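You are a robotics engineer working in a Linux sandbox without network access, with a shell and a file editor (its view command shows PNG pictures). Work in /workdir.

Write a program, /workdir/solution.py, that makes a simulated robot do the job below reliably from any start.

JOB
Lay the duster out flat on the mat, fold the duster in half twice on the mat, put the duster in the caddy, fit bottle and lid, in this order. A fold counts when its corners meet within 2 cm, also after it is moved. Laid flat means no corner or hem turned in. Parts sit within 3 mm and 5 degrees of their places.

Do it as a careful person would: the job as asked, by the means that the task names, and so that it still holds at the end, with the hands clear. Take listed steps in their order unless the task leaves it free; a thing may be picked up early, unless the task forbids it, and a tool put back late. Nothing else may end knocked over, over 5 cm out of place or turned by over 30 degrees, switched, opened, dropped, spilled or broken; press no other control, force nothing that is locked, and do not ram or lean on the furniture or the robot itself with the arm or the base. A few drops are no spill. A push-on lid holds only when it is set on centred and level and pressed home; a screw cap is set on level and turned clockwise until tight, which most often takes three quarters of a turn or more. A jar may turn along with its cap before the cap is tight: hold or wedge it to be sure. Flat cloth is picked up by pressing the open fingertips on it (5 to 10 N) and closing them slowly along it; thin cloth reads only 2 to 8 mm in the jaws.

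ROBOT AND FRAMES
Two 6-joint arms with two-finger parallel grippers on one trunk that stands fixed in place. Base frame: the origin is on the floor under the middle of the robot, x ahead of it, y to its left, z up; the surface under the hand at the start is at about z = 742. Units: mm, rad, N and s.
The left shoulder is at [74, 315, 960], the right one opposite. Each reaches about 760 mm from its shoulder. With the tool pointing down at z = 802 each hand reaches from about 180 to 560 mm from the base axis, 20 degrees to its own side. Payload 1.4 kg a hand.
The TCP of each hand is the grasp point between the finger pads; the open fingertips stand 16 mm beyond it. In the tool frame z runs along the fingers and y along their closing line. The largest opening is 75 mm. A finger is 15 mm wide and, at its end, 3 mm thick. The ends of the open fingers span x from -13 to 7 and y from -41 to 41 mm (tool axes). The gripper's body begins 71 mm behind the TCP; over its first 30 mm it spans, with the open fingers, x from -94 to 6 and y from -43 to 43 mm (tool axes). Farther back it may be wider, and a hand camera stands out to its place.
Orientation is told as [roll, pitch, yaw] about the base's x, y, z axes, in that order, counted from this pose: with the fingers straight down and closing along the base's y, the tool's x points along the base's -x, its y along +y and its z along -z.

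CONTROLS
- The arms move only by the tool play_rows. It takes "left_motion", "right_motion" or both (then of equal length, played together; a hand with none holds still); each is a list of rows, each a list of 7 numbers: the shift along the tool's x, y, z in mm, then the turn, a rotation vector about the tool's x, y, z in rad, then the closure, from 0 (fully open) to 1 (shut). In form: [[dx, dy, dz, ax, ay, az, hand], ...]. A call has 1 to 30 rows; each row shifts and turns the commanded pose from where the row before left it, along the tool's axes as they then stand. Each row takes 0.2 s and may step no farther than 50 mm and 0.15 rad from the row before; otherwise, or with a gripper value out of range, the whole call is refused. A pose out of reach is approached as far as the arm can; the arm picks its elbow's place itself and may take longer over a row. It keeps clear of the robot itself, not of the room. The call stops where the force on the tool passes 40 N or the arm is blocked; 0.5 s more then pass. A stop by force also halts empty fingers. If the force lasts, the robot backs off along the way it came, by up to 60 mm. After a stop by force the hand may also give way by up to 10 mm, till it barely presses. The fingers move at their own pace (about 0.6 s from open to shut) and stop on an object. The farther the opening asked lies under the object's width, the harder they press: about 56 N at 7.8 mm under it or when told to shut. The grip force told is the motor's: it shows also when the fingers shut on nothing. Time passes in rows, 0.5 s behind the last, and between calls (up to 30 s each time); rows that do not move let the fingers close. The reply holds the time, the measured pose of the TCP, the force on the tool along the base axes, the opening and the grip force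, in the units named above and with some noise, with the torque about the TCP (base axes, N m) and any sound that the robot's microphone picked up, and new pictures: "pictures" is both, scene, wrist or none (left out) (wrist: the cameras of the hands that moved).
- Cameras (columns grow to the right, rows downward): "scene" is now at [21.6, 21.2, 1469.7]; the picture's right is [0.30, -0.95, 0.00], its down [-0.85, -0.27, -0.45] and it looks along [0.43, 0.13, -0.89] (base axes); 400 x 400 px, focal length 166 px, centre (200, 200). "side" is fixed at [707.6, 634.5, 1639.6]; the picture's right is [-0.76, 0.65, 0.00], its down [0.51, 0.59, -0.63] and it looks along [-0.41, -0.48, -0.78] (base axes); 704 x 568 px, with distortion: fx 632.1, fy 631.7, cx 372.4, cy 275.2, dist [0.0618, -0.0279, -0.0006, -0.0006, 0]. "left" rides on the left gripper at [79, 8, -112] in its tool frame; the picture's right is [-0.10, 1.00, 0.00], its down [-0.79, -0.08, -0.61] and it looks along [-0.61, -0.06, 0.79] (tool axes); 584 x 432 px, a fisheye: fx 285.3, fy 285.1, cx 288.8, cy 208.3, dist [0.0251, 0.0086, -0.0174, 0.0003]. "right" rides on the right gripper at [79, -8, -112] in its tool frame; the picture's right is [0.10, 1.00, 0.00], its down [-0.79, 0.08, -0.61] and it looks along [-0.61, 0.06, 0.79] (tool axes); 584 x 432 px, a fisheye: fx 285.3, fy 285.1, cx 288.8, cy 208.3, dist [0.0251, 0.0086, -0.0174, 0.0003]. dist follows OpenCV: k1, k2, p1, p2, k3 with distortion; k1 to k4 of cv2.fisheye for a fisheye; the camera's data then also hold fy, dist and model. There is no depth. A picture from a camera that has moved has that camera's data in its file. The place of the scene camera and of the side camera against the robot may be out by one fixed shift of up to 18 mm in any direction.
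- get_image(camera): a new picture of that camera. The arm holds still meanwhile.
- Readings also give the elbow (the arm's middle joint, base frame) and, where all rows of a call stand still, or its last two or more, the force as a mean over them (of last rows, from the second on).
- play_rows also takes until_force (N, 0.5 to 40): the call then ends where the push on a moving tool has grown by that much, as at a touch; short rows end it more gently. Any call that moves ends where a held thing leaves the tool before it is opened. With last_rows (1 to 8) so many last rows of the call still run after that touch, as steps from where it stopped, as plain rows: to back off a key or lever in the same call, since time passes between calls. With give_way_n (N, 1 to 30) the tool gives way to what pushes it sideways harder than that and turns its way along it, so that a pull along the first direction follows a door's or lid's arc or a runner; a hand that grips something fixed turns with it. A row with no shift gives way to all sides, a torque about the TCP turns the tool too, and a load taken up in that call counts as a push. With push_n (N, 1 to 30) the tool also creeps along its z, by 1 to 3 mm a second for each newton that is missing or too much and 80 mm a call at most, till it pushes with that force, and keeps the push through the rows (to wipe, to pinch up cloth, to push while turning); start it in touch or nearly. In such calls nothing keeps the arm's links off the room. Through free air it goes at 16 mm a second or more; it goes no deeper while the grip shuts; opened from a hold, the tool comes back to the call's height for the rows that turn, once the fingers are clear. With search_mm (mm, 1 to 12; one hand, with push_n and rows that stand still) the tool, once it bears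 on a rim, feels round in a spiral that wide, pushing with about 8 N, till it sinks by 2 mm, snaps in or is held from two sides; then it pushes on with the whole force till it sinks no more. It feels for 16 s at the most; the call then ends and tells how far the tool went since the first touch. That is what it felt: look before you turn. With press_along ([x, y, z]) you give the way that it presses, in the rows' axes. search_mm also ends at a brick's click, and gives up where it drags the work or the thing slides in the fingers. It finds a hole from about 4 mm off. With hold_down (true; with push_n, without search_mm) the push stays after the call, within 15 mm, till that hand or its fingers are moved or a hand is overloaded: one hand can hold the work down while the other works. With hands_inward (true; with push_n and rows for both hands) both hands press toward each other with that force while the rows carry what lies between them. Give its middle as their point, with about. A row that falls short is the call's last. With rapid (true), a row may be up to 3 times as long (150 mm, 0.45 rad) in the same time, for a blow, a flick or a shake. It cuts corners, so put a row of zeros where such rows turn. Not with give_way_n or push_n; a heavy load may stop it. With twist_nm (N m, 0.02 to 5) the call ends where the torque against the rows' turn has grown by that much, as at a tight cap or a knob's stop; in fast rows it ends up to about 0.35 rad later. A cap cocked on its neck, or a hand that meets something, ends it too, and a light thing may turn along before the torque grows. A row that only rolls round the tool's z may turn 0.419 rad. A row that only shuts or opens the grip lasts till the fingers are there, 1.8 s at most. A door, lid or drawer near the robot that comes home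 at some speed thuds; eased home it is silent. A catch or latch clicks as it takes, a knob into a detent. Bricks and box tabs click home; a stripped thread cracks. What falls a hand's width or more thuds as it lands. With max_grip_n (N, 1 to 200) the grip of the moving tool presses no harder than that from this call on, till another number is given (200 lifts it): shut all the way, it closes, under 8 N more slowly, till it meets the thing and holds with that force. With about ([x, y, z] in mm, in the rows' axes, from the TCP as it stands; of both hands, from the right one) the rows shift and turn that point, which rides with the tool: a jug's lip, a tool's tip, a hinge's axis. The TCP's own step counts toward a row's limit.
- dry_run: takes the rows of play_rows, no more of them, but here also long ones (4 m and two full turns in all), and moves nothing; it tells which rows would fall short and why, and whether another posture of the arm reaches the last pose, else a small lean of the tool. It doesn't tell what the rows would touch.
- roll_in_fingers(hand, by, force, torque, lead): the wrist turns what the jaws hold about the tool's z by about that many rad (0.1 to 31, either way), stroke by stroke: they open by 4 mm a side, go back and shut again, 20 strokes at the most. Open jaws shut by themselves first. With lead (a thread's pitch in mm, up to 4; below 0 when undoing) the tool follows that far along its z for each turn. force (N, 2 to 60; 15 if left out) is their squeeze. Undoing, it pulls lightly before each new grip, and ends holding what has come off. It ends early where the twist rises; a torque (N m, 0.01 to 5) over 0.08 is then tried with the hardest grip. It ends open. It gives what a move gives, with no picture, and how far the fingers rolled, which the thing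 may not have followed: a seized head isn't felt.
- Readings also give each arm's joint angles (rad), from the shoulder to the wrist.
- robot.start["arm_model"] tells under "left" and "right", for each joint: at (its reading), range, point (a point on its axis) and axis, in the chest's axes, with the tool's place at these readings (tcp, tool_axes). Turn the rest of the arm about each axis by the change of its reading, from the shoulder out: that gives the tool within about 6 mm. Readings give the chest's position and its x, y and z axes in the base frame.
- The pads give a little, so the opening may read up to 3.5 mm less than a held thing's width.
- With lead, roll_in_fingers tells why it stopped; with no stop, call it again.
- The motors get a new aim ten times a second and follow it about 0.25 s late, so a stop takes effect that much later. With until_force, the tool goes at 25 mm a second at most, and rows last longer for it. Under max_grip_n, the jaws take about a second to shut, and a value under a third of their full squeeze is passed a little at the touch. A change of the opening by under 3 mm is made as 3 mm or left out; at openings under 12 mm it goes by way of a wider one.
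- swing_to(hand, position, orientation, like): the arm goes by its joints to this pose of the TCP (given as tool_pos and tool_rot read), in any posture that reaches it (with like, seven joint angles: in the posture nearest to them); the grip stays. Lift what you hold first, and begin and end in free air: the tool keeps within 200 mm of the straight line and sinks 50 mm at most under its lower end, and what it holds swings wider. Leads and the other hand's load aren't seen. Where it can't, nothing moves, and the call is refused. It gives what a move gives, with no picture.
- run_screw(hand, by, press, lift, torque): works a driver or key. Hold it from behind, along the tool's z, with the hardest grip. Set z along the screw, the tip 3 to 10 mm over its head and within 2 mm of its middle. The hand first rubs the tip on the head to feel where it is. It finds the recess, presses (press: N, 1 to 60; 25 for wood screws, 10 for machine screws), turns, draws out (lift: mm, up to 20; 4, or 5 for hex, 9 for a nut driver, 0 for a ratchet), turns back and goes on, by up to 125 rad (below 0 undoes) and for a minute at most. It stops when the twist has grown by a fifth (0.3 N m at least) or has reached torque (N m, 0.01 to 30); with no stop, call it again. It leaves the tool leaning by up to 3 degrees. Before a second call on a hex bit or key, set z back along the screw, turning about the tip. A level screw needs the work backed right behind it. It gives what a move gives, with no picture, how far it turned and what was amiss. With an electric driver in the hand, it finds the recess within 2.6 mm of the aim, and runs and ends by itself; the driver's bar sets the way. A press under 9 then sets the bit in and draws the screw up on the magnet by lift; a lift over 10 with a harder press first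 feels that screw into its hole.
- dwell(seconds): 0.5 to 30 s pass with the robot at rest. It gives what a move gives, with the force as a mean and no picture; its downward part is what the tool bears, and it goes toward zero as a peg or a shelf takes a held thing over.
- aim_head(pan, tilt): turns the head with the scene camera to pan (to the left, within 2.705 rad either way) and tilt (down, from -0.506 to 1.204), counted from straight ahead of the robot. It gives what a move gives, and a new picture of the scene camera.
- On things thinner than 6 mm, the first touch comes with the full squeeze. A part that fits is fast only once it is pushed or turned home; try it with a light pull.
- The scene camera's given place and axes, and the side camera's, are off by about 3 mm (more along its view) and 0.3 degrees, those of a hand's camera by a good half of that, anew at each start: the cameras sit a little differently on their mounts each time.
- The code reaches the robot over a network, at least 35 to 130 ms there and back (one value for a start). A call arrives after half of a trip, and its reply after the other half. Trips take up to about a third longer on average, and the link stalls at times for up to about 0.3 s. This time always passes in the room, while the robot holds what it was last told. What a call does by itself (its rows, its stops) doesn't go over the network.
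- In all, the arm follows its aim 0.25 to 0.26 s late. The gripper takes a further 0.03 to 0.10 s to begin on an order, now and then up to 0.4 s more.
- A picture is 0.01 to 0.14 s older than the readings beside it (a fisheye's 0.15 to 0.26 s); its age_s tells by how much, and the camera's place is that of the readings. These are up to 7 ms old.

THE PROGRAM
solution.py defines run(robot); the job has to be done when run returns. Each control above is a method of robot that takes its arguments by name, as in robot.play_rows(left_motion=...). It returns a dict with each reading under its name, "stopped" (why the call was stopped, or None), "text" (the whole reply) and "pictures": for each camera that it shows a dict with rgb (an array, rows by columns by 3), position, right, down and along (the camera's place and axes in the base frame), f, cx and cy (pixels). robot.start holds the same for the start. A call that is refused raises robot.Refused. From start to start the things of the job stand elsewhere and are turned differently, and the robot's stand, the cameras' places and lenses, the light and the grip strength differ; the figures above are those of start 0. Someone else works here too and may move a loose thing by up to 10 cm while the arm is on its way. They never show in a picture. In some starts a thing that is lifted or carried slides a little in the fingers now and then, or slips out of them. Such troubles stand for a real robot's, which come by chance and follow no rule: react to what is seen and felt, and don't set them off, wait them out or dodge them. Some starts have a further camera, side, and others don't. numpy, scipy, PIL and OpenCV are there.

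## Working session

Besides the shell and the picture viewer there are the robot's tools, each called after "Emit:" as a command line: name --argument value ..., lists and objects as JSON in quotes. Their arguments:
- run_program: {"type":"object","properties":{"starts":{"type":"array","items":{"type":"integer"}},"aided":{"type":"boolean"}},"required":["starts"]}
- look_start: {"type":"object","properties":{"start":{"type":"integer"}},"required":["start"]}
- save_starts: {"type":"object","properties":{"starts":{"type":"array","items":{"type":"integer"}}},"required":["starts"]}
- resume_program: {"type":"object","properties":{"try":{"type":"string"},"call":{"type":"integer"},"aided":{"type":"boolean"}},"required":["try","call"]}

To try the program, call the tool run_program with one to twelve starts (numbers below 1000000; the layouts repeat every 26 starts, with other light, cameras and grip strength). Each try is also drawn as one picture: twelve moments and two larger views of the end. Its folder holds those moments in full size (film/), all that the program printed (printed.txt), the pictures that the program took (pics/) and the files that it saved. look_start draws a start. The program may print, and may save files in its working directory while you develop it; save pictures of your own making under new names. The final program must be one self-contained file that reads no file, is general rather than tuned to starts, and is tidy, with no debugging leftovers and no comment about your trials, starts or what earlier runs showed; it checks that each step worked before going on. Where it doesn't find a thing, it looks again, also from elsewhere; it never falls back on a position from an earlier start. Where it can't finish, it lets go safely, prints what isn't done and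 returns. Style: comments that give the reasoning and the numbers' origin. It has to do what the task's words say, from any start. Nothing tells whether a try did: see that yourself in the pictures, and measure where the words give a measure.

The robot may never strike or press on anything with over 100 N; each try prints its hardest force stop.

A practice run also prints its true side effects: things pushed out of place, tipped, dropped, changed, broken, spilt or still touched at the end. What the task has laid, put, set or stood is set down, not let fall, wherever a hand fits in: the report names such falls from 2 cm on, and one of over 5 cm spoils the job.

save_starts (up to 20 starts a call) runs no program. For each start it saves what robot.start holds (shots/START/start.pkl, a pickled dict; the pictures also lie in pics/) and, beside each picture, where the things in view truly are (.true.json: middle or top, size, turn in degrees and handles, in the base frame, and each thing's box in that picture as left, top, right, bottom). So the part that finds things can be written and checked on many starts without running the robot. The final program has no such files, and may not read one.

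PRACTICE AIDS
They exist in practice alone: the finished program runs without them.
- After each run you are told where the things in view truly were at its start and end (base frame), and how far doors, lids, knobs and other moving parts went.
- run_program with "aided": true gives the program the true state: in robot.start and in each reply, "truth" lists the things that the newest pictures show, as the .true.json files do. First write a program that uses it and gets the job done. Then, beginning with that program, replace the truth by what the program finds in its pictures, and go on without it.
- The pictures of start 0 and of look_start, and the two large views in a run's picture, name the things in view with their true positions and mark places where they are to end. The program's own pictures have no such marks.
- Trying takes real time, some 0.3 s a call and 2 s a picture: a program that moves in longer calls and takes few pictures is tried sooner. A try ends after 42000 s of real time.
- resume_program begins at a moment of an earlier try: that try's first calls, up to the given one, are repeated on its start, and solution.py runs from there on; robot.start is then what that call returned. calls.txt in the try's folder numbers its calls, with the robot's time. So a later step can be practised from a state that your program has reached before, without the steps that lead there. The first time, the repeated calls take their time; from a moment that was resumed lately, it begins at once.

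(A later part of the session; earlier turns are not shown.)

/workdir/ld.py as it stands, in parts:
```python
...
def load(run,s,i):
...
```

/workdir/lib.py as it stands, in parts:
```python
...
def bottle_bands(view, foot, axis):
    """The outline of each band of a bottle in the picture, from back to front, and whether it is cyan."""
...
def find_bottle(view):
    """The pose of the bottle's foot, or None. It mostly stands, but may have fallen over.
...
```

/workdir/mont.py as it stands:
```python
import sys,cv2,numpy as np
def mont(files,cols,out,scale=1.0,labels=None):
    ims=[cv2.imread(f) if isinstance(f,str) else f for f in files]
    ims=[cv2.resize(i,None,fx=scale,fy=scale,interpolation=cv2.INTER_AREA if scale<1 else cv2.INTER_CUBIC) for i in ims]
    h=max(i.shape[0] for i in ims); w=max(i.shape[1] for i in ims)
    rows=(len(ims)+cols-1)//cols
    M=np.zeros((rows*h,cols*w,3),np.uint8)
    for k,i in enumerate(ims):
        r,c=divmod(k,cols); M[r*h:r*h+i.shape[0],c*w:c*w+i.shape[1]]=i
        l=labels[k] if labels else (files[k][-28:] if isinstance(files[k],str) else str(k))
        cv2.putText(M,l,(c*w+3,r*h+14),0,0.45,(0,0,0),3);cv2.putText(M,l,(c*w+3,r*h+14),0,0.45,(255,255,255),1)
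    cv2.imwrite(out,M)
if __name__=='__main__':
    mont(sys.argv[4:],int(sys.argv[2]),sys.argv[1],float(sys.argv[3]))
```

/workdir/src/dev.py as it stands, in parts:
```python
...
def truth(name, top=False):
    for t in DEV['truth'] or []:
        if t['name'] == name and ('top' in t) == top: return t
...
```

View /workdir/v/a.png

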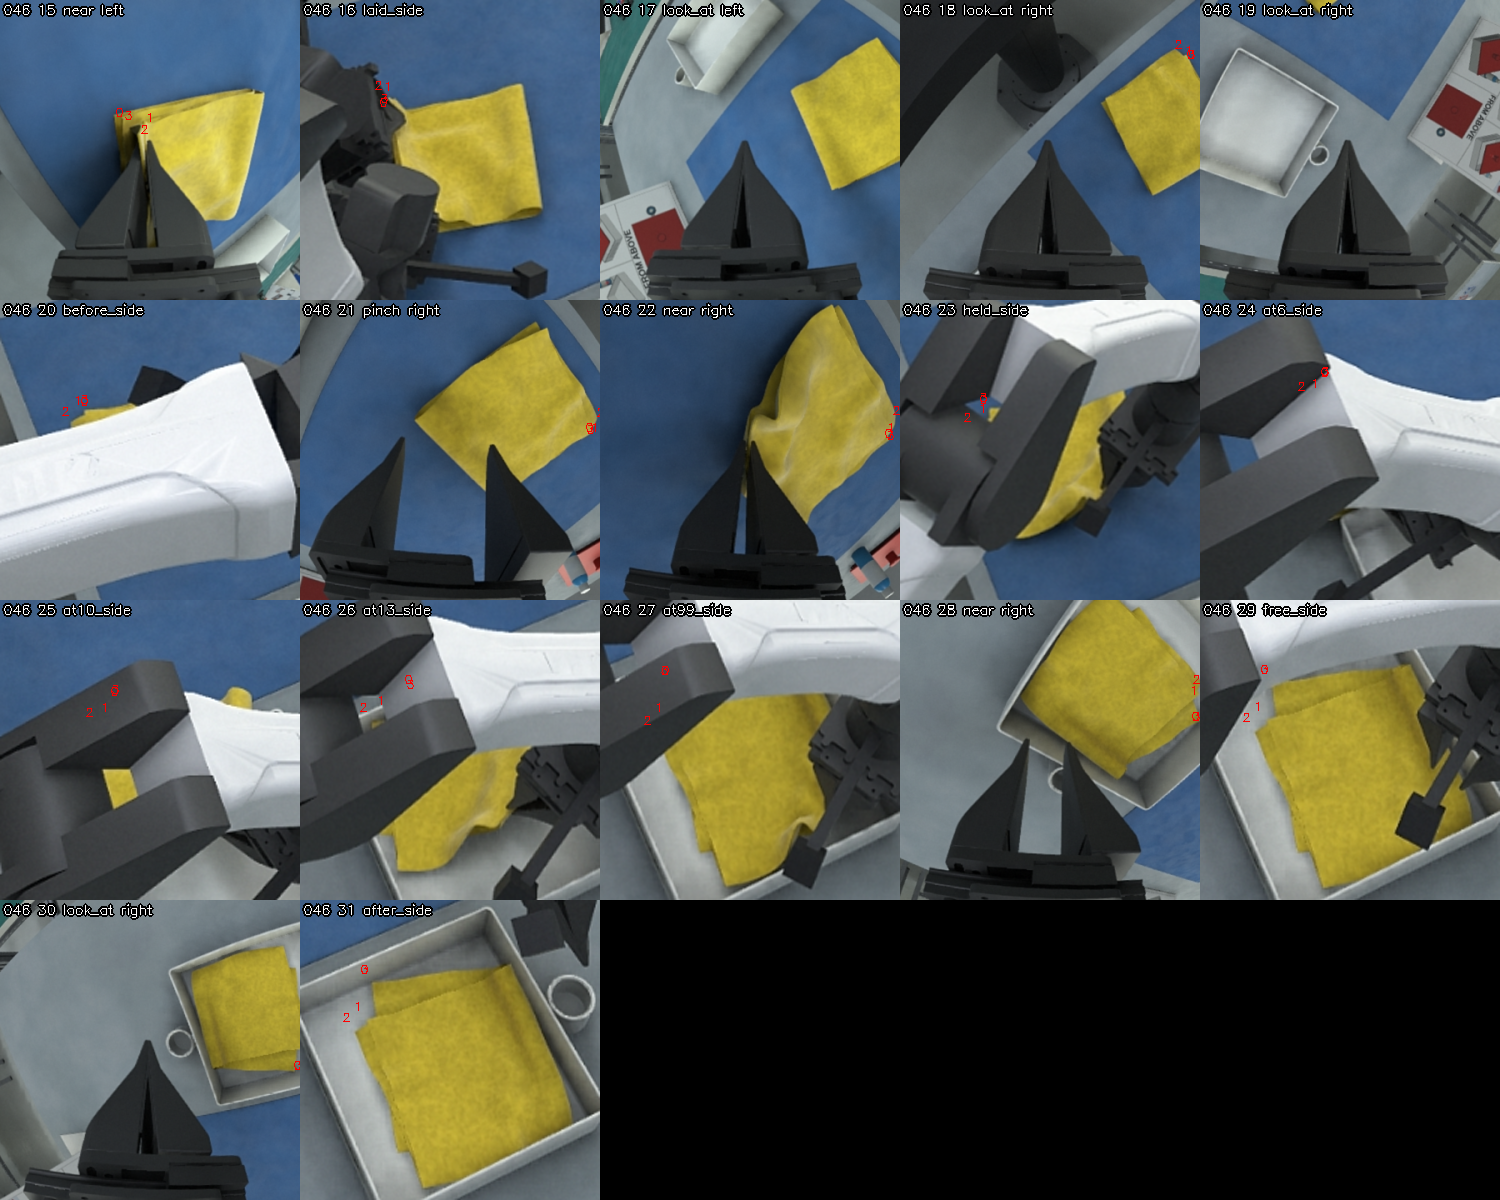

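```bash
cd /workdir && cat src/p10_parts_work.py src/p11_main.py
```

```text
# ----------------------------------------------------------------------------
# Handling the bottle and the lid. A part's pose is that of the middle of its foot.
# ----------------------------------------------------------------------------

class Hold:
    """How a part sits in the jaws, from its pose and the tool's at one moment."""

    def __init__(self, tool, part):
        self.offset, self.axes = tool[1].T @ (part[0] - tool[0]), tool[1].T @ part[1]

    def part(self, tool):
        return tool[0] + tool[1] @ self.offset, tool[1] @ self.axes

    def tool(self, p, rot):
        return p - rot @ self.axes.T @ self.offset, rot @ self.axes.T


class Bottle:
    name = "bottle"
    grip_height, width, squeeze = 68.0, 32.0, 25.0     # by its body; gently, as it may be thin plastic
    radius, step = 16.0, 0.15                          # round, so any turn will do
    rim, hover, tilt, shy, dip, press = WELL_Z, 35.0, 0.24, 4.0, 5.0, 6.0

    @staticmethod
    def find(view, mat):
        return find_bottle(view)

    @staticmethod
    def find_near(view, pose):
        return find_bottle(view)

    @staticmethod
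    def boxes(p, rot):
        axis = rot[:, 2]
        return {"bottle": (Square(p + 52 * axis, heading(axis), (20 + 34 * norm(axis[:2]), 20)), p[2] + 18 + 88 * axis[2])}

    @staticmethod
    def seat(caddy):
        return at(well_of(caddy), FLOOR_Z), turn(caddy.yaw * UP)

    @staticmethod
    def leads(caddy):
        """The side of the foot that goes in first: toward the caddy, which leans the hand back."""
        return [-caddy.axes[0]]

    @staticmethod
    def in_hand(view, pose):
        """It may have slid in the jaws, or swung about the line that they close along."""
        (p, rot), side = pose, view.tool[1][:, 1]
        ahead, match = np.cross(side, UP), BottleMatch(view, view.cyan(), p + 40 * rot[:, 2])

        def moved(x):
            swing = turn(x[3] * side)
            return view.tool[0] + swing @ (p - view.tool[0]) + x[0] * ahead + x[1] * side + x[2] * UP, swing @ rot

        x, value = climb(lambda x: match(moved(x)[0], moved(x)[1][:, 2]) - 0.002 * norm(x * (0, 0, 1, 60)),
                         np.zeros(4), (1.5, 1.5, 1.5, 0.02))
        say('in hand', x * (1, 1, 1, 57), value) #DEV
        return moved(x) if value > 0.45 else pose

    @staticmethod
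    def caddy_under(view, pose, caddy):
        """The caddy as the picture shows it past the bottle; so bottle and well are measured alike."""
        hidden = view.covered.astype(np.uint8)
        for hull, _ in bottle_bands(view, pose[0], pose[1][:, 2]):
            cv2.fillConvexPoly(hidden, np.round(hull).astype(np.int32), 1)
        view.covered = cv2.dilate(hidden, np.ones((9, 9))) > 0
        lines = CaddyMatch(view)
        first = max((np.r_[caddy.centre + (a, b), caddy.yaw] for a in range(-8, 9) for b in range(-8, 9)), key=lines)
        place, value = climb(lambda xy: lines(np.r_[xy, caddy.yaw]), first[:2], (0.5, 0.5), 3)
        say('well', place - caddy.centre, value) #DEV
        if value < 0.12:    # a third of what its rims give
            raise Failed("the caddy is no longer where it was")
        return Square(place, caddy.yaw, RIM_HALF)

    @staticmethod
    def is_home(view, caddy):
        """The well hides its foot, so its shoulder tells: over the well, and not as high as if it stood on the rim."""
        foot = Bottle.seat(caddy)[0]
        match = BottleMatch(view, view.cyan(), foot + 60 * UP)
        low, high = (climb(lambda xy: match(at(foot[:2] + xy, z)) - 0.01 * norm(xy), (0, 0), (3, 3), 3)
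                     for z in (FLOOR_Z, WELL_Z))
        say('home', *low, *high) #DEV
        return low[1] > max(0.3, high[1]) and norm(low[0]) < 10


class Lid:
    name = "lid"
    grip_height, width, squeeze = PLATE + KNOB, 33.0, 200.0     # by the disc of its knob
    radius, step = 140.0, np.pi / 2
    rim, hover, tilt, shy, dip, press = RIM_Z, 65.0, 0.055, 8.0, 2.0, 18.0
    find = staticmethod(find_lid)

    @staticmethod
    def find_near(view, pose):
        return lid_near(view, pose, (20, 20, 2, 0.01, 0.01, 0.3))

    @staticmethod
    def boxes(p, rot):
        top = p[2] + 140 * norm(rot[:2, 2])
        return {"lid": (Square(p, heading(rot[:, 0]), LID_HALF), top + PLATE + 2), "knob": (Square(p, 0, 17), p[2] + 42)}

    @staticmethod
    def seat(caddy):
        return at(caddy.centre, RIM_Z - LIP), turn(caddy.yaw * UP)

    @staticmethod
    def leads(caddy):
        """The corner that goes in first is at the well's side, so the lid comes down clear of the bottle."""
        return [unit(caddy.axes[0] + side * caddy.axes[1]) for side in (1, -1)]

    @staticmethod
    def in_hand(view, pose):
        lid = lid_near(view, pose, (4, 4, 3, 0.05, 0.05, 0.05)) or pose
        say('in hand', lid[0] - pose[0], 57 * turn_vector(lid[1] @ pose[1].T)) #DEV
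        return lid

    @staticmethod
    def caddy_under(view, pose, caddy):
        return caddy    # the lid hides it

    @staticmethod
    def is_home(view, caddy):
        """A lip that rests on the rim lifts the lid by 8 mm, or tilts it by 2.4 degrees and lifts it by 4."""
        foot = Lid.seat(caddy)[0]
        lid = lid_near(view, Lid.seat(caddy), (20, 20, 6, 0.04, 0.04, 0.3))
        say('home', *((lid[0] - foot, 57 * lid[1][:2, 2]) if lid else ())) #DEV
        return lid is not None and norm((lid[0] - foot)[:2]) < 20 and abs(lid[0][2] - foot[2]) < 3.5 and norm(lid[1][:2, 2]) < 0.02


def search(rig, name, finder, places):
    """Looks at one place after another, each with the nearer hand, until the finder finds the thing."""
    views = []
    for place in places:
        hand = "left" if place.centre[1] > 0 else "right"
        park(rig, [OTHER[hand]])
        try:
            views += look_at(rig, [hand], spread_over(place, 770), 220 + 1.2 * place.half.max(), unlike=views[-2:])
        except Knocked:
            raise
        except Failed:
            continue
        found = finder(views[-1], place)
        if found is not None:
            return found
    raise Failed("the %s was not found" % name)


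def table_places(rig, side):
    """Regions that cover the table within reach, those on one side of the mat first."""
    beside = [(-10, 370), (150, 330), (60, 500), (-80, 300)]
    places = [(x, side * y) for x, y in beside] + [(0, 100), (0, -100)] + [(x, -side * y) for x, y in beside]
    return [Square(rig.mat.place(place), rig.mat.yaw, 160) for place in places]


def note_caddy(rig, caddy):
    rig.caddy = caddy
    rig.room["caddy"] = Square(caddy.centre, caddy.yaw, RIM_HALF + 3), RIM_Z + 2
    rig.room["well"] = Square(well_of(caddy), caddy.yaw, 21), WELL_Z + 2


def locate_caddy(rig):
    """First where it was last seen, then anywhere on the table."""
    known = rig.caddy
    places = [Square(known.centre, 0, 130)] * 2 if known else []
    note_caddy(rig, search(rig, "caddy", lambda view, place: find_caddy(view, place, known), places + table_places(rig, -1)))


def locate(rig, part):
    """The part's pose: first where it was last seen or let go of, then anywhere on the table."""
    last = rig.room.get(part.name)
    places = [Square(last[0].centre, 0, part.radius + more) for more in (50, 130)] if last else []
    side = 1 if last is None or last[0].centre[1] > 0 else -1
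    p, rot = search(rig, part.name, lambda view, _: part.find(view, rig.mat), places + table_places(rig, side))
    if stands(p, rot):
        p[2] = MAT_Z if rig.mat.outside(p) < 0 else TABLE_Z
    rig.room.update(part.boxes(p, rot))
    return p, rot


def stands(p, rot):
    return p[2] < MAT_Z + 6 and rot[2, 2] > 0.99


def take_stock(rig):
    """Finds the things round the mat, so that hands and duster keep off them."""
    locate(rig, Lid)
    bottle = rig.mat.local(locate(rig, Bottle)[0])
    locate_caddy(rig)
    del rig.room["things"]
    mat = rig.mat
    rig.room.update(leaflet_boxes(mat, max(MAT_HALF, bottle[0] + 16)))
    # The lid may lie partly on the mat, and the duster could sweep the bottle over.
    left = np.clip(min(mat.local(rig.room["lid"][0].corners())[:, 1].min() - 8, bottle[1] - 45), DUSTER / 2, MAT_HALF)
    rig.floor = Square(mat.place((0, (left - MAT_HALF) / 2)), mat.yaw, (MAT_HALF, (left + MAT_HALF) / 2))


class Transfer:
    """One hand's way of taking a part from one pose to another; `grasp` is None if there is none."""

    def __init__(self, rig, hand, part, source, target):
        self.rig, self.hand, self.part, self.source = rig, hand, part, source
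        self.own = {name: rig.room.pop(name) for name in part.boxes(*source) if name in rig.room}
        self.height = self.clear_height(source[0], target[0])
        self.grasp, self.target = self.plan(target)
        rig.room.update(self.own)
        self.hold = None

    def clear_height(self, a, b):
        """It is carried low, but over whatever stands in its way."""
        way = np.linspace(a, b, 40)
        tops = [top for name, (box, top) in self.rig.room.items()
                if "leaflet" not in name and box.distance(way).min() < self.part.radius + 15]
        return max([MAT_Z] + tops) + 18 + 0.06 * self.part.radius

    def grasps(self):
        """Poses of the tool at the part, those with the least forward swing first."""
        p, rot = self.source
        axis = rot[:, 2]
        point = p + self.part.grip_height * axis
        if axis[2] < 0.5:   # a bottle on its side; the fingertips stay clear of the table
            return [(point + 4 * UP, facing(heading(axis) + back, pitch))
                    for pitch in sorted(np.arange(-0.8, 0.81, 0.1), key=abs) for back in (0, np.pi)]
        lean, home = turn(np.cross(UP, axis)), bearing(self.hand, p)
        return [(point, lean @ facing(home + yaw, pitch))
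                for pitch in np.arange(0, 1.3, 0.05) for yaw in sorted(np.arange(-0.9, 0.91, 0.15), key=abs)]

    def workable(self, pose, rise):
        return all(reaches(self.hand, *other, spare=22) for other in (pose, (pose[0] + rise * UP, pose[1]), backed(pose, 80))) \
            and self.rig.room_gap(self.hand, inverse(self.hand, *pose)[0]) > 0

    def plan(self, target):
        """The first grasp with which the hand can also set the part at the target, turned in one of the ways it fits."""
        def twist(pose):
            return abs(wrap(heading(pose[1][:, 1]) - np.pi / 2 - bearing(self.hand, pose[0])))

        rise = max(self.height, self.part.rim + 35) - target[0][2]
        for grasp in self.grasps():
            if self.workable(grasp, max(self.height - self.source[0][2], 20)):
                hold = Hold(grasp, self.source)
                ends = [hold.tool(target[0], turn(angle * UP) @ target[1]) for angle in np.arange(0, 6.28, self.part.step)]
                for end in sorted(ends, key=twist):
                    if (twist(end) < 0.9 or self.source[1][2, 2] < 0.5) and self.workable(end, rise):
                        return grasp, hold.part(end)
        return None, None

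    def carry(self, *legs, still=0):
        """Each leg is the part's place and axes, the mm to a row, and maybe a force that it bears with."""
        arm = self.rig.arms[self.hand]
        (p, rot), commands = self.hold.part(arm.goal), []
        for to_p, to_rot, step, *force in legs:
            spin = turn_vector(to_rot @ rot.T)
            count = int(np.ceil(max(norm(to_p - p) / step, norm(spin) / np.clip(step / 100, 0.03, 0.1), 1)))
            for share in np.arange(1, count + 1) / count:
                pose = self.hold.tool(p + share * (to_p - p), turn(share * spin) @ rot)
                commands.append((arm.pushing(pose, sum(force, np.zeros(3)), self.hold.offset), arm.closure))
            p, rot = to_p, to_rot
        try:
            self.rig.play({self.hand: commands}, still)
        finally:
            lost = arm.width < self.part.width - 12
            if lost:
                self.rig.room.update(self.part.boxes(at(self.hold.part(arm.pose())[0], MAT_Z), np.eye(3)))
                self.hold = None
        if lost:
            raise Failed("the %s slipped out of the jaws" % self.part.name)

    def pick(self):
        """Someone may have moved the part while the arm was on its way, so the hand looks again from close by."""
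        rig, hand, part, arm = self.rig, self.hand, self.part, self.rig.arms[self.hand]
        park(rig, [OTHER[hand]])
        arm.closure, arm.grip = 0.0, None
        rig.swing({hand: backed(self.grasp, 80)}, still=3)
        seen = part.find_near(rig.look(hand), self.source)
        if seen is None or norm((seen[0] - self.source[0])[:2]) > 20 or seen[1][:, 2] @ self.source[1][:, 2] < 0.95:
            raise Failed("the %s is no longer where it was" % part.name)
        shift = at(seen[0] - self.source[0], 0)
        grasp, self.source = (self.grasp[0] + shift, self.grasp[1]), (self.source[0] + shift, seen[1])
        rig.follow([{hand: backed(grasp, distance)} for distance in (60, 40, 22, 10, 0)], still=1)
        rig.settle([hand], within=1.0, tries=2)
        rig.grip({hand: part.width + 10})
        rig.grip({hand: 0}, still=1, max_grip_n=part.squeeze)
        say('picked', part.name, hand, shift, arm.width, 'pitch', float(np.arccos(-grasp[1][2, 2]))) #DEV
        if abs(arm.width - part.width) > 10:
            self.release()
            raise Failed("the jaws missed the %s" % part.name)
        self.hold = Hold(arm.pose(), self.source)
        for name in self.own:
            del rig.room[name]

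    def bring(self, p, rot, low):
        """Up, across and down to this height over a place; there a picture shows how the part now sits in the jaws."""
        here, axes = self.hold.part(self.rig.arms[self.hand].goal)
        height = max(self.clear_height(here, p), here[2] + 15 * (self.source[0][2] > MAT_Z + 6), low)
        self.carry((at(here, height), axes, 18), (at(p, height), rot, 35), (at(p, low), rot, 18), still=2)
        view = self.rig.look(self.hand, learn=False)
        self.hold = Hold(view.tool, self.part.in_hand(view, self.hold.part(view.tool)))
        return view

    def release(self):
        rig, hand = self.rig, self.hand
        rig.grip({hand: self.part.width + 8}, still=1, max_grip_n=200)
        self.hold = None
        rig.grip({hand: self.part.width + 28})
        rig.follow([{hand: backed(rig.arms[hand].goal, distance)} for distance in (10, 25, 50, 80)], still=2)

    def set_down(self, p, rot):
        self.bring(p, rot, p[2] + 18)
        self.carry((p + 8 * UP, rot, 6), still=1)
        self.rig.settle([self.hand], tries=1)
        self.carry((p - 4 * UP, rot, 3), still=1)    # the soft arm takes up the 4 mm
        self.rig.room.update(self.part.boxes(p, rot))
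        self.release()

    def fit(self):
        """Fits the part, and tells whether it sits in its place.

        The arm is good to 3 mm and the gap is about 1 mm. So the part goes in tilted and short of
        its place, slides 8 mm (about 1 N on the soft wrist) against the wall at its low side, and is righted."""
        rig, hand, part, arm = self.rig, self.hand, self.part, self.rig.arms[self.hand]
        rot = self.target[1]
        for attempt in range(3):
            view = self.bring(part.seat(rig.caddy)[0], rot, part.rim + part.hover)
            note_caddy(rig, part.caddy_under(view, self.hold.part(view.tool), rig.caddy))
            p, leads = part.seat(rig.caddy)[0], part.leads(rig.caddy)
            lead = at(leads[attempt % len(leads)], 0)
            tilted, mouth = turn(part.tilt * np.cross(UP, lead)) @ rot, at(p, part.rim)
            short, low = mouth - part.shy * lead, -part.dip * UP
            self.carry((short + 14 * UP, tilted, 15), still=1)
            rig.settle([hand], within=1.0, tries=2)
            say('over', self.hold.part(arm.pose())[0] - short) #DEV
            self.carry((short + low, tilted, 3), still=1) #DEV
            say('dipped', self.hold.part(arm.pose())[0] - short) #DEV
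            self.carry((short + low, tilted, 3), (mouth + 8 * lead + low - UP, tilted, 2),
                       (mouth + 6 * lead + low - 4 * UP, rot, 2), (mouth - 18 * UP, rot, 3), still=2)
            say('eased', self.hold.part(arm.pose())[0] - mouth, arm.force) #DEV
            if self.hold.part(arm.pose())[0][2] > part.rim - 5:
                dev_part(rig, hand, part) #DEV
                continue
            self.carry((p, rot, 6), (p, rot, 6, -part.press / 2 * UP), (p, rot, 6, -part.press * UP), still=2)
            say('pressed', self.hold.part(arm.pose())[0] - p, arm.force, arm.width) #DEV
            self.carry((p, rot, 6), still=1)
            dev_part(rig, hand, part) #DEV
            # The light caddy may have given way a little.
            note_caddy(rig, Square(rig.caddy.centre + (self.hold.part(arm.pose())[0] - p)[:2], rig.caddy.yaw, RIM_HALF))
            rig.room.update(part.boxes(*part.seat(rig.caddy)))
            self.release()
            return part.is_home(rig.look(hand), rig.caddy) or is_fitted(rig, part)
        self.set_down(*self.source)
        return False


def is_fitted(rig, part):
    views = look_at(rig, ["right"], spread_over(Square(part.seat(rig.caddy)[0], 0, part.radius + 20), 800), 300)
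    return part.is_home(views[0], rig.caddy)


def staging(rig, part, pose):
    """A hand's way of standing the part on the mat, at a place from which the right one can fit it."""
    seat = part.seat(rig.caddy)
    places = [rig.floor.nearest((x, y), min(part.radius, LID_HALF) + 15) for x in range(300, 601, 50) for y in range(-100, 151, 50)]
    others = [box for name, (box, _) in rig.room.items() if name not in part.boxes(*pose)]
    for place in sorted({tuple(np.round(p)) for p in places}, key=lambda p: norm(np.subtract(p, (380, 0))))[:12]:
        if min(box.distance(place) for box in others) > part.radius + 10:
            for hand in SIDE:
                transfer = Transfer(rig, hand, part, pose, (at(place, MAT_Z), seat[1]))
                if transfer.grasp is not None and Transfer(rig, "right", part, transfer.target, seat).grasp is not None:
                    return transfer
    raise Failed("the %s is out of reach" % part.name)


def fit_part(rig, part):
    """Only the left hand reaches the part and only the right one the caddy, so it goes by way of the mat."""
    for _ in range(10):
        transfer = None
        try:
            pose = locate(rig, part)
            if stands(*pose) and Transfer(rig, "right", part, pose, part.seat(rig.caddy)).grasp is not None:
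                locate_caddy(rig)
                transfer = Transfer(rig, "right", part, pose, part.seat(rig.caddy))
            if transfer is None or transfer.grasp is None:
                transfer = staging(rig, part, pose)
                transfer.pick()
                transfer.set_down(*transfer.target)
            else:
                transfer.pick()
                if transfer.fit():
                    return
        except Failed as failure:
            print("while fitting the %s: %s" % (part.name, failure))
            say('FAILED', failure) #DEV
            if transfer is not None and transfer.hold is not None:
                put_back(transfer)
            retreat(rig)
    raise Failed("the %s is not fitted" % part.name)


def put_back(transfer):
    try:
        transfer.set_down(*transfer.source)
    except Failed as failure:
        print("while putting the %s back: %s" % (transfer.part.name, failure))


def run(robot):
    rig = Rig(robot)
    calibrate(rig)
    take_stock(rig)
    stow_duster(rig)
    for part in (Bottle, Lid):
        fit_part(rig, part)
    park(rig, SIDE)
```

```bash
cd /workdir && cat src/p05_parts_sight.py src/p04_looking.py
```

```text
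# ----------------------------------------------------------------------------
# Seeing the caddy, its lid and the bottle (sizes measured in the hands' pictures)
# ----------------------------------------------------------------------------

RIM_Z, RIM_HALF, FLOOR_Z = 795.0, 96.3, 744.0       # the caddy; its walls are 3 mm thick
WELL_Z, WELL_RADIUS, WELL_OFFSET = 775.0, 18.6, 125.7
LID_HALF = 99.0
PLATE, LIP, KNOB = 12.0, 8.0, 25.0      # plate's top and underside over the lid's foot; knob's disc over the plate
# The bottle from the foot up: (height, radius) of the rings of each band, and whether it is cyan.
BOTTLE_BANDS = [([(0, 15.6), (33, 15.6)], 1), ([(33, 15.6), (77, 15.6)], 0),
                ([(77, 15.6), (84, 14), (91, 9.5)], 1), ([(91, 9.5), (104, 9.5)], 0)]


def climb(score, x, steps, halvings=4):
    """The nearest maximum of a score, by ever smaller steps."""
    x, best = np.array(x, float), score(x)
    for size in 0.5 ** np.arange(halvings):
        for _ in range(12):
            value, trial = max(((score(x + move), x + move) for move in size * np.vstack([np.diag(steps), -np.diag(steps)])),
                               key=lambda pair: pair[0])
            if value <= best:
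                break
            best, x = value, trial
    return x, best


def in_sight(view, uv):
    return view.inside(uv) & (sample(view.covered.view(np.uint8), uv) == 0)


def well_of(caddy):
    """The caddy's yaw points at its well."""
    return caddy.place((WELL_OFFSET, 0))


class CaddyMatch:
    """Compares a picture's thin bright lines with the rims of a caddy and its well at a given x, y and yaw."""

    SIDES = [RIM_HALF * (np.outer(np.linspace(-0.9, 0.9, 25), along(a + np.pi / 2)) + along(a))
             for a in np.arange(4) * np.pi / 2]
    RING = (WELL_OFFSET, 0) + WELL_RADIUS * along(np.linspace(0, 2 * np.pi, 36, endpoint=False)).T

    def __init__(self, view, ring=True):
        self.view, self.ring, self.ridges = view, ring, np.minimum(view.ridges(), 0.25)

    def lines(self, x):
        """How bright the four sides and the ring are where they show, and how much of each shows."""
        found = []
        for line, z in [(side, RIM_Z) for side in self.SIDES] + [(self.RING, WELL_Z)] * self.ring:
            uv = self.view.project(np.c_[Square(x[:2], x[2], 0).place(line), np.full(len(line), z)])
            seen = in_sight(self.view, uv)
            found.append((np.sum(sample(self.ridges, uv) * seen) / (seen.sum() + 1), seen.mean()))
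        return np.array(found).T

    def __call__(self, x):
        bright, seen = self.lines(x)
        return bright @ seen


def find_caddy(view, region, known=None):
    """The caddy within a region, or None. Once it is known which side has the well, the bottle may hide that."""
    match, reach = CaddyMatch(view, ring=known is None), region.half.max() + 130
    cells = np.arange(-reach, reach, 2.0)
    grid = np.stack(np.meshgrid(region.centre[0] + cells, region.centre[1] + cells, [RIM_Z], indexing="ij"), -1)[:, :, 0]
    uv = view.project(grid).reshape(len(cells), len(cells), 2)
    level = cv2.GaussianBlur(np.maximum(sample(match.ridges, uv), 0) * in_sight(view, uv), (0, 0), 1.0)
    guesses = []
    for yaw in np.arange(0, np.pi / 2, 0.04):
        frame = np.zeros((141, 141), np.float32)
        corners = Square((70, 70), yaw, RIM_HALF / 2).corners()
        cv2.polylines(frame, [np.round(corners[:, ::-1] * 16).astype(np.int32)], True, 1.0, shift=4)
        fit = cv2.filter2D(level, -1, frame / frame.sum(), borderType=cv2.BORDER_CONSTANT)
        guesses.append((fit.max(), *grid.reshape(-1, 3)[fit.argmax(), :2], yaw))
    for _, *guess in sorted(guesses, reverse=True)[:3]:
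        x = climb(match, guess, (1.5, 1.5, 0.015), 2)[0]
        turns = [x + (0, 0, k * np.pi / 2) for k in range(4)]
        x = max(turns, key=match if known is None else lambda x: np.cos(x[2] - known.yaw))
        x = climb(match, x, (0.6, 0.6, 0.006))[0]
        bright, seen = match.lines(x)
        if np.sum(seen[:4] > 0.4) >= 3 and np.all(seen[4:] > 0.4) and bright[seen > 0.4].min() > 0.05:
            return Square(x[:2], wrap(x[2]), RIM_HALF)
    return None


def red_edges(view):
    """For each red thing, the free points of its outline to a fraction of a pixel, with their normals."""
    for part in blobs(view.red(), 1500):
        uv, normal = outline(part)
        ok = in_sight(view, uv + 4 * normal)
        if ok.sum() > 60:
            yield sharpen_edge(view.smooth[..., 1] - view.smooth[..., 0], uv[ok], normal[ok]), normal[ok]


def fit_lid(view, uv, foot, rot, doubt):
    """The pose of a lid whose plate's edges pass through these pixels, near the given pose; or None.

    `doubt` is how far that may be out: along x, y and z, then about them."""
    rays = view.rays(uv) @ view.rot.T

    def on_plate(x):
        axes = turn(x[3:]) @ rot
        eye, d = (view.p - foot - x[:3]) @ axes - PLATE * UP, rays @ axes
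        return eye[:2] - d[:, :2] * (eye[2] / np.minimum(d[:, 2], -0.05))[:, None]

    plate, x = Square((0, 0), 0, LID_HALF), np.zeros(6)
    for scale in (4.0, 0.6):
        # Some 300 edge points err together, so the doubt weighs as if they were a few.
        x = least_squares(lambda x: np.r_[np.arctan(plate.outside(on_plate(x)) / scale) * scale, 1.5 * x / doubt],
                          x, x_scale=doubt).x
    near = np.abs(plate.outside(on_plate(x))) < 2
    sides = np.bincount(plate.side_of(on_plate(x))[near], minlength=4)
    return (foot + x[:3], turn(x[3:]) @ rot) if near.mean() > 0.7 and np.sum(sides > 12) >= 3 else None


def lid_near(view, pose, doubt):
    """The pose of a lid that lies close to the given one, or None."""
    return next(filter(None, (fit_lid(view, uv, *pose, np.array(doubt)) for uv, _ in red_edges(view))), None)


def find_lid(view, mat):
    """The pose of the lid's foot, or None. It mostly lies level on the table, but may have come to rest on the caddy.

    What looks like it beyond the mat is a picture on the leaflet."""
    loose = 20, 20, 25, 0.25, 0.25, 0.3
    for z, doubt in ((TABLE_Z + 1, (20, 20, 2, 0.01, 0.01, 0.3)), (RIM_Z - LIP, loose), (765, loose)):
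        for uv, normal in red_edges(view):
            points = view.on_plane(uv, z + PLATE)[:, :2]
            way = view.on_plane(uv + np.c_[-normal[:, 1], normal[:, 0]], z + PLATE)[:, :2] - points
            frame = Square((0, 0), np.angle(np.sum(np.exp(4j * np.arctan2(way[:, 1], way[:, 0])))) / 4, 0)
            low, high = np.percentile(frame.local(points), [2, 98], axis=0)
            # Where a side is hidden, only the opposite one tells the middle.
            for x in (low[0] + LID_HALF, high[0] - LID_HALF):
                for y in (low[1] + LID_HALF, high[1] - LID_HALF):
                    lid = fit_lid(view, uv, at(frame.place((x, y)), z), turn(frame.yaw * UP), np.array(doubt))
                    if lid and TABLE_Z - 8 < lid[0][2] < 850 and lid[1][2, 2] > 0.8 and mat.local(lid[0])[0] < MAT_HALF:
                        return lid
    return None


def bottle_bands(view, foot, axis):
    """The outline of each band of a bottle in the picture, from back to front, and whether it is cyan."""
    across = unit(np.cross(axis, (0.3, 0.2, 0.9)))
    circle = along(np.linspace(0, 2 * np.pi, 24, endpoint=False)).T @ [across, np.cross(axis, across)]
    for rings, cyan in BOTTLE_BANDS[::1 if (view.p - foot) @ axis > 52 else -1]:
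        uv = view.project([foot + height * axis + radius * circle for height, radius in rings])
        yield cv2.convexHull(uv.astype(np.float32))[:, 0], cyan


class BottleMatch:
    """Compares a picture's cyan with that of a bottle drawn at a given foot and axis."""

    FINE = 3    # drawing cells to a pixel

    def __init__(self, view, cyan, around, reach=75):
        middle, size = view.project(around)[0], int(view.focal[0] * reach / norm(around - view.p))
        self.view, self.corner = view, np.round(middle) - size
        cells = np.arange(2 * size * self.FINE) / self.FINE
        uv = np.stack(np.meshgrid(self.corner[0] + cells, self.corner[1] + cells), -1)
        self.seen = in_sight(view, uv).astype(np.float32)
        self.cyan = (sample(cyan, uv) * self.seen).astype(np.float32)

    def __call__(self, foot, axis=UP):
        """0 to 1: the overlap of the two as a share of their union."""
        drawn = np.zeros_like(self.cyan)
        for hull, cyan in bottle_bands(self.view, foot, axis):
            cv2.fillConvexPoly(drawn, np.round((hull - self.corner) * self.FINE * 16).astype(np.int32), float(cyan), shift=4)
        drawn *= self.seen
        return float(np.minimum(drawn, self.cyan).sum() / (np.maximum(drawn, self.cyan).sum() + 100))


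def lying(middle, angle):
    """The pose of a bottle that lies with its middle here and its cap toward this heading."""
    rot = turn(angle * UP) @ turn([0, np.pi / 2, 0])
    return at(middle, MAT_Z + 15) - 52 * rot[:, 2], rot


def find_bottle(view):
    """The pose of the bottle's foot, or None. It mostly stands, but may have fallen over.

    Each cyan patch is tried as its shoulder and as its foot."""
    cyan, best = view.cyan(), (0.5, None)
    patches = [np.argwhere(part).mean(0)[::-1] for part in blobs((cyan > 0.5) & ~view.covered, 25)[:8]]
    for patch in patches:
        for height in (82, 16):
            foot = at(view.on_plane(patch, TABLE_Z + 1 + height)[0], TABLE_Z + 1)
            if norm(foot - view.p) < 800:
                match = BottleMatch(view, cyan, foot + 52 * UP)
                xy, value = climb(lambda xy: match(at(xy, foot[2])), foot[:2], (4, 4))
                best = max(best, (value, (at(xy, foot[2]), np.eye(3))), key=lambda b: b[0])
    for patch in patches[:3] if best[0] < 0.75 else []:
        base = view.on_plane(patch, MAT_Z + 15)[0]
        if norm(base - view.p) < 800:
            match = BottleMatch(view, cyan, base, 110)

            def score(x):
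                foot, rot = lying(x[:2], x[2])
                return match(foot, rot[:, 2])

            first = max((np.r_[base[:2] + 36 * along(angle), angle] for angle in np.arange(0, 2 * np.pi, 0.2)), key=score)
            x, value = climb(score, first, (3, 3, 0.08))
            best = max(best, (value - 0.05, lying(x[:2], x[2])), key=lambda b: b[0])
    return best[1]


# ----------------------------------------------------------------------------
# Looking
# ----------------------------------------------------------------------------

def scene_view(rig, target):
    """A picture from the head, turned to the target."""
    pan = np.clip(heading(target), -2.7, 2.7)
    tilt = np.clip(np.arctan2(1470 - MAT_Z, norm(target[:2]) - 20), 0, 1.2)   # the head is at z = 1470
    return View(rig.take(rig.robot.aim_head(pan=float(pan), tilt=float(tilt)))["pictures"]["scene"])


def find_mat(view):
    """The mat in a picture from the head, or None."""
    for part in blobs(view.blue(), 300):
        points = view.on_plane(np.argwhere(part)[:, ::-1], MAT_Z)[:, :2]
        centre, size, angle = cv2.minAreaRect(points.astype(np.float32))
        if np.abs(np.array(size) / (2 * MAT_HALF) - 1).max() > 0.15:
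            continue
        border = view.on_plane(mat_border(view), MAT_Z)
        first = np.r_[centre, wrap(np.radians(angle), np.pi / 2)]
        border = border[np.abs(Square(first[:2], first[2], MAT_HALF).outside(border)) < 25]
        if len(border) > 60:
            fit = least_squares(lambda x: Square(x[:2], x[2], MAT_HALF).outside(border), first,
                                loss="soft_l1", f_scale=3, x_scale=[1, 1, 0.005]).x
            return Square(fit[:2], fit[2], MAT_HALF)
    return None


def viewpoint(rig, hand, points, distance, unlike=(), divide=None):
    """A pose from which the hand's camera sees these points steeply and past its shut fingers.

    With `divide`, the arm keeps to its own side of that y, for the other's sake."""
    offset, mount = hand_camera(hand)
    points, now = np.reshape(points, (-1, 3)), rig.angles(hand)
    centre, best = points.mean(0), (np.inf, None)
    home, rng = bearing(hand, centre), np.random.default_rng(0)
    for _ in range(5000):
        rot = turn(rng.uniform(-0.2, 1.0) * at(along(home - np.pi / 2), 0)) @ \
            facing(home + rng.uniform(-2.0, 2.0), rng.uniform(-0.7, 0.3))
        sight = rot @ mount @ unit([rng.uniform(-0.6, 0.6), rng.uniform(-0.5, -0.1), 1])
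        eye = centre - sight * distance * rng.uniform(0.85, 1.2)
        p = eye - rot @ offset
        if sight[2] > -0.7 or not reaches(hand, p, rot):
            continue
        c = (points - eye) @ rot @ mount
        radius = np.hypot(c[:, 0], c[:, 1]) + 1e-9
        uv = (289, 208) + 285 * c[:, :2] * (np.arctan2(radius, c[:, 2]) / radius)[:, None]
        seen = (uv[:, 1] > 12) & (np.hypot(*(uv - (289, 208)).T) < 275) & ~behind_gripper(uv, 0)
        q = inverse(hand, p, rot)[0]
        cost = 8 * (1 - seen.mean()) + 3 * (1 + sight[2]) + abs(norm(eye - centre) / distance - 1)
        cost += 0.1 * np.abs(q - now).max() + sum(max(0.0, 1.5 - norm(eye - v.p) / 100) for v in unlike)
        if cost >= best[0]:
            continue
        shape = balls(hand, q)
        if divide is None:
            apart = gap(shape, balls(OTHER[hand], rig.angles(OTHER[hand])))
        else:
            apart = 2 * (SIDE[hand] * (shape[:, 1] - divide) - shape[:, 3]).min()
        if apart > 30 and rig.room_gap(hand, q) > 20:
            best = cost, (p, rot)
    if best[1] is None:
        raise Failed("the %s hand finds no place to look from" % hand)
    return best[1]


def park(rig, hands, still=0):
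    goals = {hand: rest_stance(hand) for hand in hands
             if norm(rig.arms[hand].goal[0] - rest_stance(hand).pose(hand)[0]) > 1}
    if goals:
        rig.swing(goals, still)


def look_at(rig, hands, points, distance, unlike=()):
    """Moves these empty hands to good viewpoints and takes a picture with each."""
    divide = float(np.clip(np.mean(points, axis=0)[1], -20, 80)) if len(hands) == 2 else None
    poses = {hand: viewpoint(rig, hand, points, distance, unlike, divide) for hand in hands}
    for hand in hands:
        rig.arms[hand].closure = 1.0
    rig.swing(poses, still=3)
    return [rig.look(hand) for hand in hands]


def spread_over(square, z, count=5):
    grid = np.linspace(-1, 1, count)
    return np.array([at(square.place(square.half * np.array([a, b])), z) for a in grid for b in grid])


def leaflet_boxes(mat, foot):
    """The leaflet stands 50 mm or more behind the job's things; it is 265 mm high and leans back by 30 degrees."""
    return {"leaflet up to %d" % top: (Square(mat.place((foot + behind + 500, 0)), mat.yaw, 500), top)
            for behind, top in ((40, 780.0), (64, 830.0), (92, 1010.0))}


def calibrate(rig):
    """Finds the mat, then lets each hand see it from several sides until its pictures hold no surprise."""
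    park(rig, SIDE, still=1)
    for target in ((430, 50), (430, 300), (430, -250), (700, 0)):
        rig.mat = find_mat(scene_view(rig, np.array(target, float)))
        if rig.mat is not None:
            break
    else:
        raise Failed("the mat was not found")
    # Until the things are found, the hands keep above the tallest of them, the bottle.
    rig.room = {"things": (Square(rig.mat.centre, 0, 2000), 846.0), **leaflet_boxes(rig.mat, MAT_HALF)}
    seen, agreed = [], dict.fromkeys(SIDE, 0)
    for _ in range(6):
        seen = seen[-4:] + look_at(rig, SIDE, spread_over(rig.mat, MAT_Z), 430, unlike=seen)
        for hand, view in zip(SIDE, seen[-2:]):
            if view.support < 100 or (agreed[hand] and norm(view.surprise[:3]) > 16):
                rig.arms[hand].calibration, agreed[hand] = Calibration(hand), 0
            else:
                agreed[hand] += 1
        if min(agreed.values()) >= 2:
            break
    else:
        raise Failed("the hands do not see the mat's edges")
    # The head's camera may be out by 18 mm. That now shows as a shift of both arms'
    # bases; moving the mat instead keeps the sums about reach right.
    shift = np.mean([arm.calibration.mean[24:26] for arm in rig.arms.values()], axis=0)
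    rig.mat.centre -= shift
    for arm in rig.arms.values():
        arm.calibration.mean[24:26] -= shift
        arm.goal = arm.pose()
```

```bash
cd /workdir && ls -d runs/*start46 runs/*start47 runs/*start19; cat ld.py; d=$(ls -d runs/*start46 | tail -1); grep -n "picked\|FAILED\|in hand\|TRUE\|view.*pick\|view.*search\|view.*look_at" $d/dev.txt | tail -42 | cut -c1-150
```

```text
runs/011_start19
runs/014_start46
runs/014_start47
import pickle,glob,cv2,numpy as np
from lib import *
from mont import mont
def load(run,s,i):
    d=glob.glob(f'runs/{run}_start{s}')[0]
    if i<0: i+=len(glob.glob(d+'/views/*.png'))
    im=cv2.imread(f'{d}/views/{i:03d}.png')
    if im is None: return None
    dd,label,tr,calls,mat=pickle.load(open(f'{d}/views/{i:03d}.pkl','rb'))
    v=object.__new__(View); v.__dict__.update(dd); v.rgb=im[:,:,::-1].copy()
    v.smooth=cv2.GaussianBlur(v.rgb.astype(np.float32),(0,0),0.7); v.share=v.smooth/(v.smooth.sum(2,keepdims=True)+20)
    if hasattr(v,'covered'): v.covered=np.unpackbits(v.covered).reshape(v.rgb.shape[:2])>0
    v.label=label; v.mat=Square(mat['centre'],mat['yaw'],mat['half']) if mat else None; v.truth={}
    for t in tr or []: v.truth[t['name']+('T' if 'top' in t else '')]=t
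    if 'matT' in v.truth and mat:
        v.off=at(v.mat.centre-np.array(v.truth['matT']['top'][:2]),0); v.C=np.array(v.truth['duster']['own_corners'])+v.off
    return v
def ortho(v,c,half=200,res=1.0,z=744):
    g=np.arange(half,-half,-res); X,Y=np.meshgrid(c[0]+g,c[1]+g,indexing='ij')
    uv=v.project(np.c_[X.ravel(),Y.ravel(),np.full(X.size,z)]).reshape(*X.shape,2).astype(np.float32)
    return cv2.remap(v.rgb[:,:,::-1].copy(),uv[...,0],uv[...,1],cv2.INTER_CUBIC), lambda p:(int(round((c[1]+half-p[1])/res)),int(round((c[0]+half-p[0])/res)))
def shown(v,half=200,res=1.0,c=None):
    im,px=ortho(v,np.array(v.truth['duster']['centre'])[:2]+v.off[:2] if c is None else c,half,res)
    im=cv2.convertScaleAbs(im,alpha=min(2.5,200/np.percentile(im[...,2],97)))
    if hasattr(v,'C'):
      for k,p in enumerate(v.C):
        q=v.on_plane(v.project(p),744)[0]; cv2.circle(im,px(q),int(7/res),(0,0,255) if p[2]<752 else (255,0,255),1)
    return im,px
def cover(v):
    if not hasattr(v,'covered'):
        uv=np.stack(np.meshgrid(np.arange(584),np.arange(432)),-1); v.covered=behind_gripper(uv,v.width)
    return v
69:[123 259s] view 26 look_at left 269 [ 0.7  0.8 -1.1  0.3  0.1  0.2] [[283, -124, 743], [232, 161, 743], [507, 231, 743], [570, -52, 743]] 0.97
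70:[124 259s] view 27 look_at right 263 [0.  0.2 0.1 0.1 0.  0. ] [[283, -124, 743], [232, 161, 743], [507, 231, 743], [570, -52, 743]] 0.97
76:[133 279s] view 28 look_at left 267 [ 0.3 -0.2 -0.2 -0.   0.  -0.1] [[304, -121, 743], [237, 156, 743], [521, 237, 743], [589, -49, 743]] 0.99
77:[134 279s] view 29 look_at right 287 [ 0.2  0.  -0.2 -0.  -0.   0. ] [[304, -121, 743], [237, 156, 743], [521, 237, 743], [589, -49, 743]] 0.99
88:[156 332s] view 33 look_at left 169 [ 0.2  0.   0.5  0.  -0.1  0. ] [[281, -96, 743], [285, 194, 743], [578, 187, 743], [574, -93, 743]] 0.95
89:[157 332s] view 34 look_at right 314 [ 0.3  0.  -0.1  0.  -0.   0. ] [[281, -96, 743], [285, 194, 743], [578, 187, 743], [574, -93, 743]] 0.95
95:[166 352s] view 35 look_at left 256 [ 0.2  0.1  0.1 -0.   0.   0. ] [[296, -94, 743], [306, 197, 743], [600, 189, 743], [592, -93, 743]] 0.97
96:[167 352s] view 36 look_at right 311 [-0.1 -0.  -0.   0.   0.1 -0.1] [[296, -94, 743], [306, 197, 743], [600, 189, 743], [592, -93, 743]] 0.97
102:[176 373s] view 37 look_at left 228 [-0.2 -0.6  0.  -0.1  0.  -0.1] [[297, -78, 743], [311, 218, 743], [605, 206, 743], [593, -80, 743]] 0.97
103:[177 373s] view 38 look_at right 312 [ 0.4 -0.5  0.2  0.  -0.  -0.1] [[297, -78, 743], [311, 218, 743], [605, 206, 743], [593, -80, 743]] 0.97
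114:[199 424s] view 42 look_at left 291 [ 0.7  0.3 -0.1  0.   0.   0. ] [[237, -78, 743], [234, 218, 743], [524, 216, 743], [526, -79, 744]] 1.00
115:[200 424s] view 43 look_at right 293 [-0.1  0.7  0.1  0.1  0.   0.1] [[237, -78, 743], [234, 218, 743], [524, 216, 743], [526, -79, 744]] 1.00
121:[209 446s] view 44 look_at left 288 [ 0.4 -0.3 -0.1 -0.   0.  -0.1] [[233, -80, 743], [231, 216, 743], [525, 216, 743], [526, -79, 744]] 1.00
122:[210 446s] view 45 look_at right 276 [ 0.4  0.   0.1  0.  -0.  -0. ] [[233, -80, 743], [231, 216, 743], [525, 216, 743], [526, -79, 744]] 1.00
137:[230 484s] view 51 look_at left 330 [-0.2 -0.   0.5 -0.  -0.   0.1] [[232, 85, 745], [484, 237, 744], [488, 233, 743], [231, 84, 743]] 0.52
138:[231 484s] view 52 look_at right 286 [ 0.5 -0.2 -0.2 -0.  -0.  -0. ] [[232, 85, 745], [484, 237, 744], [488, 233, 743], [231, 84, 743]] 0.52
160:[264 542s] view 62 look_at left 276 [-0.2 -0.3 -0.3 -0.1  0.   0. ] [[406, 108, 745], [395, 115, 747], [400, 126, 743], [431, 120, 743]] 0.28
161:[265 542s] view 63 look_at right 238 [-0.9 -0.9  1.1  0.   0.  -0. ] [[406, 108, 745], [395, 115, 747], [400, 126, 743], [431, 120, 743]] 0.28
163:[268 550s] view 64 look_at right 186 [-0.2 -0.6 -0.1 -0.1  0.  -0. ] [[406, 108, 745], [395, 115, 747], [400, 126, 743], [431, 120, 743]] 0.28
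175:[289 580s] view 72 look_at right 188 [-0.5  0.7  0.3  0.   0.   0. ] [[315, -172, 747], [296, -210, 745], [304, -185, 746], [320, -156, 757]] 0.27
180:[292 588s] view 73 look_at left 72 [-0.   0.9 -0.2  0.1  0.   0. ] [[315, -172, 747], [296, -210, 745], [304, -185, 746], [320, -156, 757]] 0.27
181:[294 592s] view 74 pick left 158 [-0.6 -0.1 -0.4  0.1  0.1 -0. ] [[315, -172, 747], [296, -210, 745], [304, -185, 746], [320, -156, 757]] 0.27
182:[299 600s] picked bottle left [-1.7 -0.1  0. ] 30.40 pitch 0.10
185:[300 604s] FAILED stopped in row 17 (left hand): the held thing left the tool; the commanded pose is now the measured one
187:[307 618s] view 75 look_at left 196 [-0.1  0.1  0.2  0.  -0.  -0. ] [[315, -172, 747], [296, -210, 745], [304, -185, 746], [320, -156, 757]] 0.27
188:[309 624s] view 76 pick left 202 [ 0.5 -0.6 -0.   0.1  0.1 -0.2] [[315, -172, 747], [296, -210, 745], [304, -185, 746], [320, -156, 757]] 0.27
189:[309 624s] FAILED the bottle is no longer where it was
190:[314 637s] view 77 look_at left 207 [ 0.3  0.5  0.2  0.  -0.   0.1] [[315, -172, 747], [296, -210, 745], [304, -185, 746], [320, -156, 757]] 0.27
191:[316 644s] view 78 pick left 199 [ 0.4 -0.3  0.2 -0.   0.  -0.1] [[315, -172, 747], [296, -210, 745], [304, -185, 746], [320, -156, 757]] 0.27
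192:[316 644s] FAILED the bottle is no longer where it was
193:[321 657s] view 79 look_at left 206 [ 0.3  0.4  0.4  0.  -0.   0.1] [[315, -172, 747], [296, -210, 745], [304, -185, 746], [320, -156, 757]] 0.27
194:[323 663s] view 80 pick left 198 [ 0.3  0.1  0.2  0.1 -0.1 -0.1] [[315, -172, 747], [296, -210, 745], [304, -185, 746], [320, -156, 757]] 0.27
195:[323 663s] FAILED the bottle is no longer where it was
196:[328 675s] view 81 look_at left 206 [-0.7  0.  -0.4  0.   0.1 -0.1] [[315, -172, 747], [296, -210, 745], [304, -185, 746], [320, -156, 757]] 0.27
197:[330 681s] view 82 pick left 201 [ 0.1 -0.6  0.1 -0.   0.  -0.1] [[315, -172, 747], [296, -210, 745], [304, -185, 746], [320, -156, 757]] 0.27
198:[330 681s] FAILED the bottle is no longer where it was
199:[335 694s] view 83 look_at left 206 [-0.6 -0.  -0.2  0.   0.1 -0. ] [[315, -172, 747], [296, -210, 745], [304, -185, 746], [320, -156, 757]] 0.27
200:[337 700s] view 84 pick left 199 [ 0.3 -0.1 -0.1 -0.   0.  -0. ] [[315, -172, 747], [296, -210, 745], [304, -185, 746], [320, -156, 757]] 0.27
201:[337 700s] FAILED the bottle is no longer where it was
202:[342 712s] view 85 look_at left 205 [ 0.2 -0.1  0.1  0.  -0.  -0. ] [[315, -172, 747], [296, -210, 745], [304, -185, 746], [320, -156, 757]] 0.27
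203:[344 718s] view 86 pick left 199 [-0.1 -0.1 -0.1  0.   0.  -0. ] [[315, -172, 747], [296, -210, 745], [304, -185, 746], [320, -156, 757]] 0.27
204:[344 718s] FAILED the bottle is no longer where it was
```

```bash
cd /workdir && cat > t71.py <<'E'
from ld import *
ims=[];labs=[]
for i in (74,75,76,77,78):
    v=load('014',46,i); b=find_bottle(v); t=v.truth['polish bottle']
    print(i,t['centre'],t['yaw'],t['tilt'],t['foot_top_z'], None if b is None else ((b[0]+52*b[1][:,2]-v.off).round(),b[1][:,2].round(2)))
    im=v.rgb[:,:,::-1].copy()
    if b:
        for hull,c in bottle_bands(v,b[0],b[1][:,2]): cv2.polylines(im,[hull.round().astype(np.int32)],True,(0,0,255) if c else (0,255,0),1)
    ims.append(im); labs.append(str(i))
mont(ims,3,'v/a.png',0.8,labs)
E
python3 t71.py; grep -n "300\b\|^29[5-9]\|^30[0-3]" runs/014_start46/calls.txt | cut -c1-200 | head
```

```text
74 [505.0, 457.0, 792.0] -162.0 0 [740.0, 844.0] (array([504., 456., 793.]), array([0., 0., 1.]))
75 [375.0, 149.0, 758.0] 114.0 90 [735.0, 780.0] (array([375., 149., 757.]), array([-0.91, -0.42,  0.  ]))
76 [375.0, 149.0, 758.0] 114.0 90 [735.0, 780.0] None
77 [375.0, 149.0, 758.0] 114.0 90 [735.0, 780.0] (array([374., 149., 757.]), array([-0.91, -0.41,  0.  ]))
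78 [375.0, 149.0, 758.0] 114.0 90 [735.0, 780.0] None
295:295 595.1 s play_rows
296:296 596.1 s play_rows
297:297 597.1 s play_rows
298:298 598.1 s play_rows
299:299 599.7 s play_rows
300:300 604.2 s play_rows
301:301 605.8 s play_rows
302:302 606.8 s play_rows
303:303 609.8 s play_rows
```

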